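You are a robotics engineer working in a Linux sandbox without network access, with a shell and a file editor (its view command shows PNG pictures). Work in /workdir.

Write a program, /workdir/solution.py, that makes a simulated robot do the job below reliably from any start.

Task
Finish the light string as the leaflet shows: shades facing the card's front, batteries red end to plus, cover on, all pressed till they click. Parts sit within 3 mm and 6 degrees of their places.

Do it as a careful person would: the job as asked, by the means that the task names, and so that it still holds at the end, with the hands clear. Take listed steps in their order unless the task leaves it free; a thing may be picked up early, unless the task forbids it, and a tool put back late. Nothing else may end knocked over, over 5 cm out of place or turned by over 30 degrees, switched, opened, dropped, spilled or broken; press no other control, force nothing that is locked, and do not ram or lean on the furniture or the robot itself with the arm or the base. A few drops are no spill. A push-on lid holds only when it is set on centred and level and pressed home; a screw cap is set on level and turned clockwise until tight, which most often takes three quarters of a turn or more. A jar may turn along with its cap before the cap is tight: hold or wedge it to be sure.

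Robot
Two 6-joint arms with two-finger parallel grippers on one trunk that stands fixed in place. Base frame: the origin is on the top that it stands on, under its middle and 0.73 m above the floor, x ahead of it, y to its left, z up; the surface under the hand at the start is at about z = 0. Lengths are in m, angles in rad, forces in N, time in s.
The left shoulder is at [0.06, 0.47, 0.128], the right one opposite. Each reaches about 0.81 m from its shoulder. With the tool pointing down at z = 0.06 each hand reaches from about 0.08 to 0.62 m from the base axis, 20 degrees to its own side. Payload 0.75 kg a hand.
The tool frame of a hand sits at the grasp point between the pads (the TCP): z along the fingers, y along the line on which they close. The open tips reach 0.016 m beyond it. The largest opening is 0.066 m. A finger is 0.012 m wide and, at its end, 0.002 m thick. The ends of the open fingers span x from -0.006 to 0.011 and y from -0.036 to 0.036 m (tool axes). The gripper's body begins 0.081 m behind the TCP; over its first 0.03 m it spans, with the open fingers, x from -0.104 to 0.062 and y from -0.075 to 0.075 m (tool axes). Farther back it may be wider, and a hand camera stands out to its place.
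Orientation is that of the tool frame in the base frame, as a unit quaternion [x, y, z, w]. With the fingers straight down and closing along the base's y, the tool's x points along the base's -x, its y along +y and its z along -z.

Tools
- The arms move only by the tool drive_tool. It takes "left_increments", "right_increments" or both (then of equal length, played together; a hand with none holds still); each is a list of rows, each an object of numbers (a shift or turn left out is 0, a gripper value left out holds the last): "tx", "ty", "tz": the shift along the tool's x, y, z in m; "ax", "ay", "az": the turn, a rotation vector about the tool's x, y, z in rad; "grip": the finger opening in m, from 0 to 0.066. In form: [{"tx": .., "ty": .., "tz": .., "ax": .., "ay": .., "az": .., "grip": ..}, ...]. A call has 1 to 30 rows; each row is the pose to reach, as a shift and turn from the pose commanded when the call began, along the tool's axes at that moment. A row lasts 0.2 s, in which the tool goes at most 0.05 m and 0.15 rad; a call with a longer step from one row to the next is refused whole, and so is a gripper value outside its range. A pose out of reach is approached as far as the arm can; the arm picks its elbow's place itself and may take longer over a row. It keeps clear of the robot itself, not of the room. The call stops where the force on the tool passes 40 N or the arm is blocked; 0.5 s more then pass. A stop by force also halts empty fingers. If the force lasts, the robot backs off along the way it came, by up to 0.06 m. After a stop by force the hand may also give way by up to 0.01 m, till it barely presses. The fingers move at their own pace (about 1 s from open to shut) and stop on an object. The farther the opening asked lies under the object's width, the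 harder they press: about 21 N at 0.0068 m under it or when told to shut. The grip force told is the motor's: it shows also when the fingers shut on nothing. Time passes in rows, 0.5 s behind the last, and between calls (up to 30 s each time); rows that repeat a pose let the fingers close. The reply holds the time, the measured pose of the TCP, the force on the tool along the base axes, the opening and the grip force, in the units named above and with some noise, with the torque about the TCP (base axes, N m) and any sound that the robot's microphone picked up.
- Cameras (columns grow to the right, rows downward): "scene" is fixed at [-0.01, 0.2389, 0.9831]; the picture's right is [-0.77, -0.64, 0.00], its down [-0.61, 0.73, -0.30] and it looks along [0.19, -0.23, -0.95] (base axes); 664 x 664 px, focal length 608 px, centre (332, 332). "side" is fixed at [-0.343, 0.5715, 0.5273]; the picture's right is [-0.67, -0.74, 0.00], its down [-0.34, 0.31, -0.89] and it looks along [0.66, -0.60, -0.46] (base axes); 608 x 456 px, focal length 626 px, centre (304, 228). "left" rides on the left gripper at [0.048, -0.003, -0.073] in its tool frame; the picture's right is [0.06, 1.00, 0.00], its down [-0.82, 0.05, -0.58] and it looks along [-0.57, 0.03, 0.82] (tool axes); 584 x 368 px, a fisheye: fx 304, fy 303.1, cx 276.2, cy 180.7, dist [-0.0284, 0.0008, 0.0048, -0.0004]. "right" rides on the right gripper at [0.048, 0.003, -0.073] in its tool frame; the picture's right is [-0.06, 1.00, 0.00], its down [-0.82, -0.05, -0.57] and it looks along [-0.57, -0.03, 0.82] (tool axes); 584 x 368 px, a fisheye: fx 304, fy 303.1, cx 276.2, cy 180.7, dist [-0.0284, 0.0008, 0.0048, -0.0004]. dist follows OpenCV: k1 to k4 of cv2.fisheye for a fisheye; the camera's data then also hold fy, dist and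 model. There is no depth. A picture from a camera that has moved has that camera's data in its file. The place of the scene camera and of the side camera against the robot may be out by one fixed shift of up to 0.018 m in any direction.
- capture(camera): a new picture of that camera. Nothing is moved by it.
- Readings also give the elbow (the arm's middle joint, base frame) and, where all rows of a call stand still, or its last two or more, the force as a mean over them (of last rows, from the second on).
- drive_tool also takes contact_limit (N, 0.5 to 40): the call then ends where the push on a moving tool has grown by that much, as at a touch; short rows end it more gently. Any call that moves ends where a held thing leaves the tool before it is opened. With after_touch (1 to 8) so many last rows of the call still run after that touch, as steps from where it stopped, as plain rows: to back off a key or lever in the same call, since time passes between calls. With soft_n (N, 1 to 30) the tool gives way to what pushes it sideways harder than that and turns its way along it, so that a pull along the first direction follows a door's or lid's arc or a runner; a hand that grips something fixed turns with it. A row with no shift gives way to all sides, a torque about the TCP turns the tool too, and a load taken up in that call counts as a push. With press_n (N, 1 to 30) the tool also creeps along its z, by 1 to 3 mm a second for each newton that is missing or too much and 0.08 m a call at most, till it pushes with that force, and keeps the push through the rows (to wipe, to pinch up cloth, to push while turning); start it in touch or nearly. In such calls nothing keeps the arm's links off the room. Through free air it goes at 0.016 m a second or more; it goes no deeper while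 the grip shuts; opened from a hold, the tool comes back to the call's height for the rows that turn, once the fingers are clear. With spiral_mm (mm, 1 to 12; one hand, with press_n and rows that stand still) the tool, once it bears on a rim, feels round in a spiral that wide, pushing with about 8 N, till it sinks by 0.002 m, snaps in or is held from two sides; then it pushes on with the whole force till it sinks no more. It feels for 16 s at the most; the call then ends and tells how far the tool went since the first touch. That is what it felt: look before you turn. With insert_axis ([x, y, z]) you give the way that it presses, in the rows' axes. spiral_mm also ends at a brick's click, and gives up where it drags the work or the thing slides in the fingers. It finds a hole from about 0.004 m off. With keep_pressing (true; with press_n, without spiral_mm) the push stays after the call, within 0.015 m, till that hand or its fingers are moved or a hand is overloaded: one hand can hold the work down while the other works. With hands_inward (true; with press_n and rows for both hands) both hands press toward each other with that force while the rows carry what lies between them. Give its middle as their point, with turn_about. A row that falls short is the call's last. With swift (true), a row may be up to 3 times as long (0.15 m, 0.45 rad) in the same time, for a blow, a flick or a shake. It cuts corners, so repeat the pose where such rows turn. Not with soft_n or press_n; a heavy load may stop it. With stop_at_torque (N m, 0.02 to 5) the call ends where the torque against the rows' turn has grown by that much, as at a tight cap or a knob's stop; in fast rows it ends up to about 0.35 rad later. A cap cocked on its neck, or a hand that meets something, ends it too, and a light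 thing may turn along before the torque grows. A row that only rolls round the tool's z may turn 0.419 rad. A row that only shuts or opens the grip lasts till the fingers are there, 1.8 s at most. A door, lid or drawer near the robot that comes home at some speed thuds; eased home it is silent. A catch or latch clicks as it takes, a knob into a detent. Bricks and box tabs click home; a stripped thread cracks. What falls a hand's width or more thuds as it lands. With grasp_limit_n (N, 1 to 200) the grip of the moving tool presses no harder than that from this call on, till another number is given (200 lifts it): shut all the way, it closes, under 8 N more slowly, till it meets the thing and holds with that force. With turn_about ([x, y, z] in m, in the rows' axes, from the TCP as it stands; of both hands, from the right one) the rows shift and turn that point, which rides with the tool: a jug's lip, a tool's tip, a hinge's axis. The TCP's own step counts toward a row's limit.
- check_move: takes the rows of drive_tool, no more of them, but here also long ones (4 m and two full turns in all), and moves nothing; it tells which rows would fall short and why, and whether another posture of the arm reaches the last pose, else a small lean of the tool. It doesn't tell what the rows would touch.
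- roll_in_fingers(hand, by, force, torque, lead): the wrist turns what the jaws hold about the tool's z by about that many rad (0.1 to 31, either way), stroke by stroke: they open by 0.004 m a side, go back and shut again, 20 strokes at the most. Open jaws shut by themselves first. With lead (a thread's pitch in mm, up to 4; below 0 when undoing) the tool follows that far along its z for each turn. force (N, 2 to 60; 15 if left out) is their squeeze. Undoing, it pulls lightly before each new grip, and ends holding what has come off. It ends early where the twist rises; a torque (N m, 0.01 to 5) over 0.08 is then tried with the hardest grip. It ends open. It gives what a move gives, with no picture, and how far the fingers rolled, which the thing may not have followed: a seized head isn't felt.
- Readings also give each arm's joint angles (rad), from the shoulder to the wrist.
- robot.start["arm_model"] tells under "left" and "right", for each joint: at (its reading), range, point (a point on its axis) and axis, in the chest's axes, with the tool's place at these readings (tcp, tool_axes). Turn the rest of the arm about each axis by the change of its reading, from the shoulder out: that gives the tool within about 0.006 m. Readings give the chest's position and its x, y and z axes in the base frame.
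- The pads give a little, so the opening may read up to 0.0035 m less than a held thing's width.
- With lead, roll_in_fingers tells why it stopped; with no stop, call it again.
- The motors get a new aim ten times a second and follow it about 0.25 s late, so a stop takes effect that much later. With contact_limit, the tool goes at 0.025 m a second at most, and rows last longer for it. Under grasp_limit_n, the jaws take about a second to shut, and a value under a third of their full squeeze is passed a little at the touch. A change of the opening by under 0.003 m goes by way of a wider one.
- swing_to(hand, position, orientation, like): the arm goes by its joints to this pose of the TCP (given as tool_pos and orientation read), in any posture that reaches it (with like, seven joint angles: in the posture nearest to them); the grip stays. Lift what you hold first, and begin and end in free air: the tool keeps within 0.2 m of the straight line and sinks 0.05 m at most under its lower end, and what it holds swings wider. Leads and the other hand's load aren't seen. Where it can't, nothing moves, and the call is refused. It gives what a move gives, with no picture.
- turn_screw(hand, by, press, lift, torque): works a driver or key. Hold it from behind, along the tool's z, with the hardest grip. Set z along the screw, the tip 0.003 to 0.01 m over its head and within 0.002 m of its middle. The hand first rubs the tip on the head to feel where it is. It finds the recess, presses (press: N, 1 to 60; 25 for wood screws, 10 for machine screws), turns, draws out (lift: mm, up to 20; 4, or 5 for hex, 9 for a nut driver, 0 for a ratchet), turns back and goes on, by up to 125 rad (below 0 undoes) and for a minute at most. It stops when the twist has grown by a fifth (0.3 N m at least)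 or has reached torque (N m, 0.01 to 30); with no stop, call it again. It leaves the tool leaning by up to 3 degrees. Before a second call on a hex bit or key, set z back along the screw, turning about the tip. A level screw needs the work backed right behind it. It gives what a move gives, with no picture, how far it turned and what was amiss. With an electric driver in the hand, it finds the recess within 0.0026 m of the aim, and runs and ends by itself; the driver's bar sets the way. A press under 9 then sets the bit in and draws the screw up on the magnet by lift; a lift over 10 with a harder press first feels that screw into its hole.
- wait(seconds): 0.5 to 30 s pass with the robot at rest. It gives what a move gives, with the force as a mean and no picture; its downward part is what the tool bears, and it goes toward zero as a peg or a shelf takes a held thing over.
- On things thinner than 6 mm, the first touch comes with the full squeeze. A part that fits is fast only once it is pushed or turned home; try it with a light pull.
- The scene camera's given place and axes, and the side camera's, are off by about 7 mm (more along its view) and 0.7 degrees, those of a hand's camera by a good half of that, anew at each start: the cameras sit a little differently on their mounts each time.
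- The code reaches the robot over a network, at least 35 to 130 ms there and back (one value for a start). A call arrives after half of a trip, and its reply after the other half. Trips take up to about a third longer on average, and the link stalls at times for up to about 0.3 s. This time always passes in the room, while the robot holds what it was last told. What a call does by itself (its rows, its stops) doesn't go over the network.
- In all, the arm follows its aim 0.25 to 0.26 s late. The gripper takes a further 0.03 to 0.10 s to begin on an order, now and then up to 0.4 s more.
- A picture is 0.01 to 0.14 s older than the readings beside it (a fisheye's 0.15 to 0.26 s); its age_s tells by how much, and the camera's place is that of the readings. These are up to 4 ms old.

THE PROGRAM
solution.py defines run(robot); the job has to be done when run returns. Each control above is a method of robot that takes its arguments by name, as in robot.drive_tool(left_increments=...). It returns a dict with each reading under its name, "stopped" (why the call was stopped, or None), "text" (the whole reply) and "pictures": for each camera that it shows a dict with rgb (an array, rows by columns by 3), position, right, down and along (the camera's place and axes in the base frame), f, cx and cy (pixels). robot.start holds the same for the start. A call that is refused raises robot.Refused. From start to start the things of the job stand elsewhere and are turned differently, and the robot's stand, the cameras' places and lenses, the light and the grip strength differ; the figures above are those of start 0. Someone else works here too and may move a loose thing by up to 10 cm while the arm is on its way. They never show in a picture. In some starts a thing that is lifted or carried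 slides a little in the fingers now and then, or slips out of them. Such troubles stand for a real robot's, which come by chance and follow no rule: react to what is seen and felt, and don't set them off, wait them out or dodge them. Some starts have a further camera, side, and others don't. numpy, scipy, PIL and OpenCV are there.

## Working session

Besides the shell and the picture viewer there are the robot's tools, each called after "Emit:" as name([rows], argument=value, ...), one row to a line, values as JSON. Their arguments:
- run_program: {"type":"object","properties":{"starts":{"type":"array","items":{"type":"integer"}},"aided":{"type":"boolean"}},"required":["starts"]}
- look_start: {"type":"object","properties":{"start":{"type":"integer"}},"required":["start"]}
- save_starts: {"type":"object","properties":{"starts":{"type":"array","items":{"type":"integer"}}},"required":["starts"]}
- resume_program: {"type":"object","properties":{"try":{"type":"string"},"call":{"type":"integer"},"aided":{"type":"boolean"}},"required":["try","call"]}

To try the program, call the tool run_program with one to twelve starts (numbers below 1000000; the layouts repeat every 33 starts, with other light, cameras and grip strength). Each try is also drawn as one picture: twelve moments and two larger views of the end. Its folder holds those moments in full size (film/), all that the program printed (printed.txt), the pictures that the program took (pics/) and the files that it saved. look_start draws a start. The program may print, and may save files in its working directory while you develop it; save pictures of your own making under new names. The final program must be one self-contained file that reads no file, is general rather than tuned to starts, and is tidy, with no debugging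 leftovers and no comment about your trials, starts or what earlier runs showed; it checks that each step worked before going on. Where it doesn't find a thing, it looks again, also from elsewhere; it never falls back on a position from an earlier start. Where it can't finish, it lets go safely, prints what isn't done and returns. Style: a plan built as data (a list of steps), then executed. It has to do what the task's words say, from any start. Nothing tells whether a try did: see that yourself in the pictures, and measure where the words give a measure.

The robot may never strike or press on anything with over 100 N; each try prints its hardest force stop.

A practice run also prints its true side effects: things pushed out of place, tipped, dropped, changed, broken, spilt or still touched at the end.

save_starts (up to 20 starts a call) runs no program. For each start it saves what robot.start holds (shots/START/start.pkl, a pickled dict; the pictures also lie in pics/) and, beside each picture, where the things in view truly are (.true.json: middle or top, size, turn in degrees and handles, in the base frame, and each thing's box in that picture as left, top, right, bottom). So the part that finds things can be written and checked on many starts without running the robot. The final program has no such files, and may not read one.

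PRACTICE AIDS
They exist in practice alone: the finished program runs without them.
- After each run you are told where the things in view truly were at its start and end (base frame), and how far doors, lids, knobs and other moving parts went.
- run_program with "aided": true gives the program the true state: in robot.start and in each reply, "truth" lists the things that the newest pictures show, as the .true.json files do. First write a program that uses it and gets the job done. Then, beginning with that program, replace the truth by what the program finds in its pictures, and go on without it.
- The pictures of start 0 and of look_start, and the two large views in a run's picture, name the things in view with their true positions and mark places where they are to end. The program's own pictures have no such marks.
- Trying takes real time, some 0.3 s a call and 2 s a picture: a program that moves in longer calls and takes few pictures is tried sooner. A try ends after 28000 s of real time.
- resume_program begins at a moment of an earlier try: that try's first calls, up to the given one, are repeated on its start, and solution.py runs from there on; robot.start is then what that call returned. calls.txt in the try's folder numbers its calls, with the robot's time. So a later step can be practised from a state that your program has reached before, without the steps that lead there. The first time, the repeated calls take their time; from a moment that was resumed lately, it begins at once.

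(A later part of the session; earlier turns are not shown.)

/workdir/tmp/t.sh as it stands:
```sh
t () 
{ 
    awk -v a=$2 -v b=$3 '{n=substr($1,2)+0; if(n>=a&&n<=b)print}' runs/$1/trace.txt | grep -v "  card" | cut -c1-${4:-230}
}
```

```bash
cd /workdir; . tmp/t.sh; t 014_start8 165 330 210 | grep -v face | head -50; echo; t 014_start5 500 680 210; echo; t 014_start11 20 135 150 | grep -E "face|INSPECT|lower|PICK"
```

```text
[174]   lower False left 16.6 miss [  0.2  -1.5 -16.6] z [73.7 70.4 68.4 66.3 65.1 64.8 64. ] Fz [1.4 0.4 1.6 1.6 4.5 4.2 5.1]
[183]    fit measure_load ghost share 0.59 moved [ 0.9 24.8 -0.   0.2  1.1  3.4] at [ 7.2  0.8 28.2]
[183]    fit measure_load ghost share 0.64 moved [-6.9 35.2  0.3 -0.1  1.3 -0.7] at [ 6.9  0.9 30.1]
[183]    fit measure_load ghost share 0.68 moved [ 0.6 19.4  0.2 -3.2  1.2  7.6] at [ 7.5  0.9 31.3]
[183]    fit measure_load ghost share 0.55 moved [-13.7  -6.4   2.7  -2.9   1.3   4.3] at [ 7.8  1.  33.9]
[183]    fit measure_load ghost share 0.48 moved [-4.9 66.6 -0.4  4.7  1.  -2.4] at [ 8.   0.6 22.7]
[183]    fit measure_load ghost share 0.49 moved [ 4.  66.9  0.9  3.7  1.3 -3.1] at [ 6.9  1.  28. ]
[183]    fit measure_load ghost share 0.49 moved [-0.8 23.6  0.2 -3.2  2.2  3.7] at [10.9  1.8 25.5]
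[183]    fit measure_load ghost share 0.44 moved [-13.  -14.8   4.4  -4.1   1.    7.6] at [10.   0.7 35.4]
[183]    fit measure_load ghost share 0.18 moved [ 0.7 -1.6  0.1  1.7  0.2 -3.8] at [ 1.2 -0.2 21. ]
[183]    fit measure_load ghost share 0.50 moved [-3.  -7.5 -2.1  3.  -1.1 -1. ] at [ 2.4 -1.5 29.7]
[183]    fit measure_load ghost share 0.52 moved [  5.8 -11.1  -4.   -3.4   2.8   3.7] at [14.2  2.4 22.3]
[183]    fit measure_load ghost share 0.54 moved [-15.9  32.3  13.5  -6.6   0.7  13.1] at [11.   0.3 37.7]
[183]    fit measure_load ghost share 0.51 moved [-11.5 -91.8 -11.8   1.1  -0.2  -8.5] at [-4.  -0.6 14.8]
[183]    fit measure_load ghost share 0.59 moved [ -5.  -20.2  -4.2  -0.9  -0.7   4.8] at [-5.9 -1.  34.1]
[203]   lower False left 11.4 miss [  0.8   0.1 -11.4] z [76.3 74.4 72.1 70.5 68.8 67.  65.4 63.7 63.4] Fz [0.8 0.  0.8 1.8 1.4 1.5 1.8 2.  2.9 2.3 2.8 4.1 8.1]
[211]    fit measure_load ghost share 0.66 moved [-9.5 34.8 -0.1 -0.  -0.   2.1] at [ 7.2  0.7 30.3]
[211]    fit measure_load ghost share 0.65 moved [-0.7 16.8  0.4 -0.4  0.  -2.5] at [ 6.9  0.8 31.7]
[211]    fit measure_load ghost share 0.65 moved [ 0.  -8.8 -0.1 -4.1 -0.1  6. ] at [ 7.5  0.7 32.9]
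[211]    fit measure_load ghost share 0.64 moved [ -8.8 -18.2   2.2  -4.5  -0.2   2.1] at [ 7.   0.6 35.1]
[211]    fit measure_load ghost share 0.53 moved [-5.3 66.4 -0.9  5.  -0.2 -3.7] at [ 7.8  0.6 24.8]
[211]    fit measure_load ghost share 0.52 moved [ 9.  35.5  1.4  4.   0.1 -4.2] at [ 6.7  0.9 30.3]
[211]    fit measure_load ghost share 0.43 moved [ 2.5 17.7 -1.2  0.4  1.2 -1.7] at [16.   2.  23.2]
[211]    fit measure_load ghost share 0.47 moved [-3.6 20.7  1.2 -2.1 -0.5  3.2] at [13.4  0.3 34.1]
[211]    fit measure_load ghost share 0.18 moved [ 5.5 30.9  2.1  1.2 -0.2 -2.1] at [-0.5  0.6 25.9]
[211]    fit measure_load ghost share 0.46 moved [-5.8 13.  -2.9  5.7 -2.  -4.4] at [ 4.  -1.3 29.6]
[211]    fit measure_load ghost share 0.31 moved [ 4.7 -0.5 -3.5  0.5  1.5 -1.8] at [20.4  2.3 19.4]
[211]    fit measure_load ghost share 0.44 moved [-4.3 -2.6  4.4 -3.3 -0.6  6.1] at [16.5  0.2 33.3]
[211]    fit measure_load ghost share 0.45 moved [  2.5 -73.    1.6   1.5  -0.9  -9.8] at [-5.5 -0.1 16.3]
[211]    fit measure_load ghost share 0.62 moved [ -3.7 -32.7  -3.5   1.4  -2.    2.7] at [-5.6 -1.2 34.8]
[229]   lower False left 12.5 miss [ -1.3  -0.5 -12.5] z [73.8 72.1 70.3 65.7 64.9 64.4 63.8 63.5 62.9] Fz [1.  2.  2.  1.8 1.6 0.1 1.8 3.5 5.5 5.  7.2]
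[233]    fit measure_load ghost share 0.59 moved [-4.3 37.2  0.1  0.7  0.  -0.5] at [ 7.9  0.8 29.8]
[233]    fit measure_load ghost share 0.56 moved [11.5 10.2 -0.4 -0.2 -0.2 -2.3] at [ 6.9  0.6 34. ]
[233]    fit measure_load ghost share 0.67 moved [-3.  19.5  0.7 -3.9 -0.1  5.6] at [ 8.   0.6 34.6]
[233]    fit measure_load ghost share 0.39 moved [ 4.   8.7 -1.2 -0.1 -0.3  0.9] at [11.8  0.4 35.9]
[233]    fit measure_load ghost share 0.53 moved [ 3.8 65.3  0.8  5.8 -0.1 -5.1] at [ 8.1  0.7 25.4]
[233]    fit measure_load ghost share 0.54 moved [ 7.1 15.9  0.6  4.8  0.1 -5.8] at [ 7.1  0.9 30.8]
[233]    fit measure_load ghost share 0.40 moved [-1.7 23.3  0.4 -2.7 -0.2  6.8] at [13.6  0.5 33.6]
[233]    fit measure_load ghost share 0.37 moved [ 6.6 14.2 -3.2 -2.4 -0.3  1.9] at [13.9  0.4 34.7]
[233]    fit measure_load ghost share 0.25 moved [ -8.7 -27.4  -4.2  -3.3   1.2   0.4] at [-5.8  2.  30.3]
[233]    fit measure_load ghost share 0.21 moved [ 1.2 10.7  0.5  1.1 -0.9  0.8] at [-1.5 -0.2 36.7]
[233]    fit measure_load ghost share 0.36 moved [-3.8  7.5  3.5 -3.1  0.2  6.7] at [18.   1.  29.6]
[233]    fit measure_load ghost share 0.41 moved [-0.4 -5.4  0.7 -4.6 -0.3  3.9] at [16.5  0.4 32.8]
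[233]    fit measure_load ghost share 0.30 moved [  1.3 -63.9   0.8  -2.7   1.6  -4.1] at [-11.1   2.3  23.7]
[233]    fit measure_load ghost share 0.42 moved [ -15.4 -128.1  -14.8    2.1   -0.6   -3.5] at [-6.3  0.1 30.3]
[250]   lower False left 14.4 miss [ -0.7  -0.1 -14.4] z [74.6 73.3 70.9 69.3 66.5 65.2 64.2 64.  63.7] Fz [ 2.2  2.1  2.   1.7  1.1  0.9  1.9  4.4  6.3 10. ]
[251] ## fit a ghost on bulb 2: the ghost does not go onto its place
[251] RECOVER
[253] SET_DOWN left left
[257]    fit measure_load ghost share 0.69 moved [-3.1 41.1  0.2  0.9 -0.1 -1.3] at [ 8.8  0.6 28.5]

[500]     ['heard: snap']
[500]   lower True left 0.2 miss [-0.7 -0.9 -0.2] z [55.3 53.7 51.5 48.7 46.4 45.9 45.5 44.6 42.2] Fz [2.6 1.8 1.6 1.3 1.6 3.7 7.3 6.7 6.1]
[505]    fit inspect battery share 0.91 moved [10.9 -0.1  0.3 -0.2 -1.3 -1.8] at [ 293.8 -141.9   12.7]
[505] INSPECT [ 0.   0.   0.3 -0.2 -1.3 -1.8]
[505] ## done: fit the rear battery
[505] STUDY right battery [ 331.2 -282.1    4. ] yaw 0.0
[508]    fit locate battery share 0.97 moved [-0.3  0.  -2.1  1.4  5.5  1.2] at [ 330.6 -278.6    5.2]
[509] PICK battery [ 330.6 -278.6    5.2] yaw -0.1 right [ 330.6 -278.6    5.2] yaw -0.1 
[512]    fit locate battery share 0.97 moved [-0.1  0.  -1.3 -0.2 -1.1 -0.9] at [ 330.4 -279.7    4.3]
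[518]   grip 0 -> 0.0128 tool [ 330.7 -284.1   22.8]
[519] SET_ON right [ 264.  -140.6   14.5] yaw -0.1 
[522]    fit measure_load battery share 0.98 moved [ -0.1 -10.   -2.5  -0.8  -0.2  -1.4] at [ 2.4 -0.2 18.4]
[525]    fit measure_load battery share 0.92 moved [-0.  -6.5 -0.6 -0.2 -0.   0.3] at [ 2.1 -0.2 18.7]
[539]   lower False left 8.8 miss [-0.3 -0.6 -8.8] z [46.7 44.9 44.  42.8 41.4 39.9 38.9] Fz [0.1 2.1 5.5 5.2 6.2 6.6 6.7]
[543]    fit measure_load battery share 0.61 moved [-0.1  1.3 -1.8  1.4 -0.1  1.6] at [ 3.5 -0.4 20.3]
[543]    fit measure_load battery share 0.62 moved [ -0.1 -16.2  -2.1   1.   -0.2  -3.7] at [ 3.1 -0.4 21. ]
[543]    fit measure_load battery share 0.94 moved [ 0.8 10.9  4.   0.7 -0.  -1.5] at [ 4.  -0.2 17.3]
[555]   lower False left 14.6 miss [ -0.4  -0.5 -14.6] z [52.  50.2 48.1 47.1 46.7] Fz [1.5 0.3 2.8 3.7 6. ]
[558]    fit measure_load battery share 0.73 moved [ 0.2 13.   0.9 -0.2  0.   0.4] at [ 3.9 -0.2 17.6]
[558]    fit measure_load battery share 0.75 moved [ 0.2 -8.8  1.3 -1.1 -0.  -4.1] at [ 3.  -0.2 19.1]
[558]    fit measure_load battery share 0.68 moved [  1.8 -80.9   4.2   3.5   0.4  -6.8] at [ 8.4  0.2 10.2]
[558]    fit measure_load battery share 0.44 moved [-0.2 -5.  -0.4  1.8 -0.   0.8] at [ 6.7 -0.3 23.8]
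[558]    fit measure_load battery share 0.55 moved [ 0.  10.  -1.3  0.6  0.1  2.9] at [ 3.7 -0.2 20.2]
[558]    fit measure_load battery share 0.55 moved [ 0.1 -6.9 -3.6  0.1  0.  -2.4] at [ 3.2 -0.2 21. ]
[558]    fit measure_load battery share 0.40 moved [  0.2 -14.4   0.5  -4.4  -0.2  -4.3] at [ 1.3 -0.4 12.2]
[558]    fit measure_load battery share 0.00 moved [0. 0. 0. 0. 0. 0.] at [ 5.7 -0.2 22.6]
[558]    fit measure_load battery share 0.55 moved [ 0.2 23.9 -0.  -2.5  0.3  8.6] at [-0.3  0.1 25.9]
[558]    fit measure_load battery share 0.57 moved [ 0.2 12.3  0.  -2.7  0.3  2.9] at [-0.5  0.1 26.2]
[558]    fit measure_load battery share 0.00 moved [0. 0. 0. 0. 0. 0.] at [ 6.6 -0.2 15.9]
[558]    fit measure_load battery share 0.00 moved [0. 0. 0. 0. 0. 0.] at [ 6.6 -0.2 21.9]
[558]    fit measure_load battery share 0.55 moved [ 0.7  6.9 -0.4 -4.4  0.7 10.8] at [-3.2  0.5 27.7]
[558]    fit measure_load battery share 0.58 moved [ 0.8 10.8 -0.5 -4.4  0.7  5. ] at [-3.3  0.5 27.8]
[570]   lower False left 13.1 miss [ -0.6  -0.  -13.1] z [52.2 50.8 47.8 47.1 46.4 45.7] Fz [1.9 1.9 1.7 5.  5.9 7.9]
[574]    fit measure_load battery share 0.64 moved [-1.4 21.5 -5.8 -0.9 -0.   1.9] at [ 3.  -0.3 19.6]
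[574]    fit measure_load battery share 0.68 moved [-1.6 -2.7 -7.3 -2.  -0.1 -2.3] at [ 1.9 -0.3 21.3]
[574]    fit measure_load battery share 0.68 moved [ -0.2 -69.8  -1.5   3.1   0.4  -6.1] at [ 7.9  0.2 11.3]
[574]    fit measure_load battery share 0.70 moved [ -1.1 -95.9  -3.9   1.8   0.2  -9.9] at [ 6.6  0.  13.5]
[574]    fit measure_load battery share 0.52 moved [ 0.  13.6 -4.8  0.6  0.1  3.8] at [ 3.5 -0.1 21.5]
[574]    fit measure_load battery share 0.55 moved [ 0.  -5.7 -6.4  0.   0.  -1.3] at [ 2.9 -0.2 22.4]
[574]    fit measure_load battery share 0.36 moved [  0.  -13.6  -0.   -4.3   0.   -4.1] at [ 1.4 -0.2 12.9]
[574]    fit measure_load battery share 0.00 moved [0. 0. 0. 0. 0. 0.] at [ 5.7 -0.2 23. ]
[574]    fit measure_load battery share 0.52 moved [ 0.3 26.4  0.8 -2.6  0.7  9.8] at [-0.7  0.5 27.4]
[574]    fit measure_load battery share 0.51 moved [ 0.2 13.5  1.5 -2.9  0.7  4.2] at [-1.   0.4 27.7]
[574]    fit measure_load battery share 0.00 moved [0. 0. 0. 0. 0. 0.] at [ 6.7 -0.2 16.3]
[574]    fit measure_load battery share 0.00 moved [0. 0. 0. 0. 0. 0.] at [ 6.7 -0.2 22.3]
[574]    fit measure_load battery share 0.53 moved [-0.9  0.2  2.  -4.7  0.1 12.6] at [-3.9 -0.1 29.6]
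[574]    fit measure_load battery share 0.50 moved [ 0.6  9.3 -0.6 -4.7  0.5  6.8] at [-3.9  0.3 29.8]
[587]   lower False left 11.9 miss [ -0.1   0.  -11.9] z [54.2 51.4 49.6 47.6 46.5 46.4] Fz [1.9 0.6 2.3 1.7 4.8 7.4]
[592]    fit measure_load battery share 0.64 moved [-0.8  6.7 -3.5  0.  -0.   0. ] at [ 3.  -0.3 19.6]
[592]    fit measure_load battery share 0.67 moved [ -1.  -19.8  -4.1  -1.1  -0.1  -4. ] at [ 1.8 -0.4 21.6]
[592]    fit measure_load battery share 0.62 moved [  0.4 -90.7   0.6   3.3   0.4  -7.6] at [ 7.6  0.1 11.9]
[592]    fit measure_load battery share 0.42 moved [-0.1 -5.3  0.2  1.7 -0.3  0.4] at [ 6.  -0.5 25.9]
[592]    fit measure_load battery share 0.55 moved [ 0.   1.8 -2.7  2.   0.1  2. ] at [ 3.6 -0.2 21.4]
[592]    fit measure_load battery share 0.48 moved [  0.1 -18.3  -0.8   1.4   0.2  -3. ] at [ 3.  -0.1 22.4]
[592]    fit measure_load battery share 0.00 moved [0. 0. 0. 0. 0. 0.] at [ 5.6 -0.3 19.1]
[592]    fit measure_load battery share 0.00 moved [0. 0. 0. 0. 0. 0.] at [ 5.6 -0.3 25.1]
[592]    fit measure_load battery share 0.52 moved [ 0.5 24.5 -1.2 -0.8  0.4  8.4] at [-0.5  0.1 27.4]
[592]    fit measure_load battery share 0.51 moved [ 0.4 12.  -0.8 -1.1  0.4  2.8] at [-0.7  0.1 27.7]
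[592]    fit measure_load battery share 0.00 moved [0. 0. 0. 0. 0. 0.] at [ 7.1 -0.3 18.3]
[592]    fit measure_load battery share 0.00 moved [0. 0. 0. 0. 0. 0.] at [ 7.1 -0.3 24.3]
[592]    fit measure_load battery share 0.41 moved [-0.4 -5.9  0.3 -0.6 -0.3 -0.1] at [-1.7 -0.6 18. ]
[592]    fit measure_load battery share 0.49 moved [ 0.5 12.5 -0.3 -2.8  0.5  6.2] at [-3.9  0.3 30.3]
[601]   lower False left 11.9 miss [ -0.5  -0.6 -11.9] z [53.  52.  49.5 47.1 46.4] Fz [1.5 1.  1.8 1.9 5.9]
[602] ## fit the front battery: the battery does not go onto its place
[602] RECOVER
[605] SET_DOWN right right
[609]    fit measure_load battery share 0.68 moved [-0.5  4.9 -2.2 -0.1 -0.   0.1] at [ 2.8 -0.3 19.7]
[609]    fit measure_load battery share 0.72 moved [ -0.7 -14.4  -2.8  -1.   -0.1  -4.5] at [ 2.  -0.4 21.2]
[609]    fit measure_load battery share 0.67 moved [  0.5 -93.    0.9   3.2   0.3  -7.6] at [ 7.6  0.1 11.9]
[609]    fit measure_load battery share 0.43 moved [ 0.2 -2.8  1.   1.6 -0.3  0.9] at [ 5.9 -0.6 26.4]
[609]    fit measure_load battery share 0.66 moved [-0.8 87.5 -5.3 -3.7 -0.4  8.1] at [-2.  -0.7 27.6]
[609]    fit measure_load battery share 0.64 moved [-0.9 60.6 -6.8 -4.8 -0.4  3.9] at [-3.1 -0.7 29.3]
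[609]    fit measure_load battery share 0.00 moved [0. 0. 0. 0. 0. 0.] at [ 5.7 -0.3 19.2]
[609]    fit measure_load battery share 0.00 moved [0. 0. 0. 0. 0. 0.] at [ 5.7 -0.3 25.2]
[609]    fit measure_load battery share 0.33 moved [ 0.3  4.1 -2.9  3.5 -0.3  2.8] at [ 3.8 -0.6 21.8]
[609]    fit measure_load battery share 0.34 moved [ 0.6  9.2 -4.4  0.4 -0.2  0.8] at [ 0.8 -0.5 25.8]
[609]    fit measure_load battery share 0.00 moved [0. 0. 0. 0. 0. 0.] at [ 7.2 -0.3 18.3]
[609]    fit measure_load battery share 0.00 moved [0. 0. 0. 0. 0. 0.] at [ 7.2 -0.3 24.3]
[609]    fit measure_load battery share 0.23 moved [ 0.1  1.1 -0.9 -0.3 -0.4 -0.4] at [-1.4 -0.7 17.7]
[609]    fit measure_load battery share 0.26 moved [-0.2  2.  -0.6  1.2 -0.6  0.8] at [ 0.2 -0.9 24.9]
[614]   lower False left -1.6 miss [ 0.4 -0.4  1.6] z [25.4 22.  18.6 18.3] Fz [1.4 0.9 0.8 9.9]
[616]   grip 0.0268 -> 0.0268 tool [ 120.5 -177.5   18.4]
[618] PICK battery [ 119.7 -179.6    0. ] yaw -0.5 right [ 119.7 -179.6    0. ] yaw -0.5 
[621]    fit locate battery share 0.99 moved [-0.2  0.  -1.5  0.5  3.7 -1.1] at [ 120.2 -175.9   -1.1]
[630]   grip 0 -> 0.0129 tool [ 119.7 -178.4   19. ]
[631] SET_ON right [ 264.  -140.6   14.5] yaw -0.1 
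[634]    fit measure_load battery share 0.97 moved [ -0.1 -14.3   0.4  -2.5  -0.2  -0.3] at [ 0.7 -0.2 19.5]
[640]    fit measure_load battery share 0.95 moved [-0.  -9.3 -0.5 -0.3 -0.   0.4] at [ 0.4 -0.2 19.9]
[652]   lower False left 14.4 miss [ -0.3  -0.7 -14.4] z [50.5 47.5 46.  45.9 45.4] Fz [2.2 0.5 1.2 4.9 7.3]
[655]    fit measure_load battery share 0.95 moved [-0.  17.   0.2  0.  -0.1  0.2] at [ 0.4 -0.2 20.1]
[664]   lower False left 14.2 miss [ -0.3   0.1 -14.2] z [51.  48.8 46.4 45.9 45.7] Fz [1.4 1.  1.9 5.1 7.6]
[668]    fit measure_load battery share 0.95 moved [ 0.   8.3  0.5  0.3  0.  -0.3] at [ 0.7 -0.2 19.8]
[678]   lower False left 14.3 miss [ -0.   -0.7 -14.3] z [50.8 48.3 46.3 46.2 45.5] Fz [2.  1.6 1.6 5.3 6.9]

[20]    face shown 0.62 turn 28.0 yaw 28.0
[21] PICK pumpkin [140.8 152.1  -2.5] yaw 28.0 left [140.8 152.1  -2.5] yaw 28.0 
[33]    face shown 1.15 turn -0.7 yaw 0.7
[36]    face shown 1.17 turn -0.4 yaw 1.0
[58]   lower True left 0.3 miss [ 0.1  0.6 -0.3] z [53.  51.1 48.6 47.5 44.9 42.2 40.8 39.4 38.5] Fz [0.9 2.2 2.3 1.6 2.2 2.7 2.  2.1 1.8 2.1 1.8 1.7 
[64]    face shown 0.58 turn -11.9 yaw -12.1
[64] INSPECT [   0.     0.  -200.8   -1.6    0.1    1.5]
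[73]    face shown 1.17 turn -0.4 yaw 6.2
[80]    face shown 0.66 turn -3.2 yaw -3.6
[80] INSPECT [  0.    0.  -52.8  -1.9   0.2   1.7]
[85]    face shown -0.00 turn -148.0 yaw -148.0
[88]    face shown -0.00 turn -94.0 yaw -94.0
[92]    face shown 0.34 turn -116.3 yaw -116.3
[95]    face shown 0.42 turn -116.9 yaw -116.9
[96] PICK pumpkin [ 452.5 -242.6   -1.5] yaw -116.9 right [ 452.5 -242.6   -1.5] yaw -116.9 
[109]    face shown 1.22 turn 0.5 yaw -0.5
[115]    face shown 1.20 turn -0.2 yaw -0.3
```

```bash
cd /workdir && ls && ls src tmp exp keep && wc -l src/*.py solution.py && cat build.sh
```

```text
build.sh
card0.py
core.py
exp
explore_lib.py
keep
pics
runs
shots
solution.py
src
start0
tmp
vis0.py
exp:
cm.py
common.py
cur.py
e1.py
e2.py
e3.py
none.py

keep:
core_014.py

src:
a_geom.py
b_view.py
c_card.py
d_arm.py
dev.py
e_parts.py
f_room.py
g_job.py
h_plan.py

tmp:
a.png
b.png
ba.py
box.py
cal.py
cal2.py
cards.py
det.py
fing.py
fitarm.py
fits.py
l008.png
l012.png
mont.py
plan.py
q.py
refit.py
replay.py
shape.pkl
shape.py
shape2.pkl
shape2.py
sheet.py
slides.py
steps.py
stiff.py
sub.py
t.py
t.sh
t2.py
util.py
v6.pkl
    94 src/a_geom.py
   145 src/b_view.py
    65 src/c_card.py
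   294 src/d_arm.py
    76 src/dev.py
   228 src/e_parts.py
   138 src/f_room.py
   489 src/g_job.py
    52 src/h_plan.py
  1582 solution.py
  3163 total
#!/bin/bash
cd /workdir; cat src/[a-z]_*.py > core.py
if [ -n "$1" ]; then cat core.py src/dev.py $1 > solution.py; else cp core.py solution.py; fi
python3 -c "import ast;ast.parse(open('/workdir/solution.py').read())"
```

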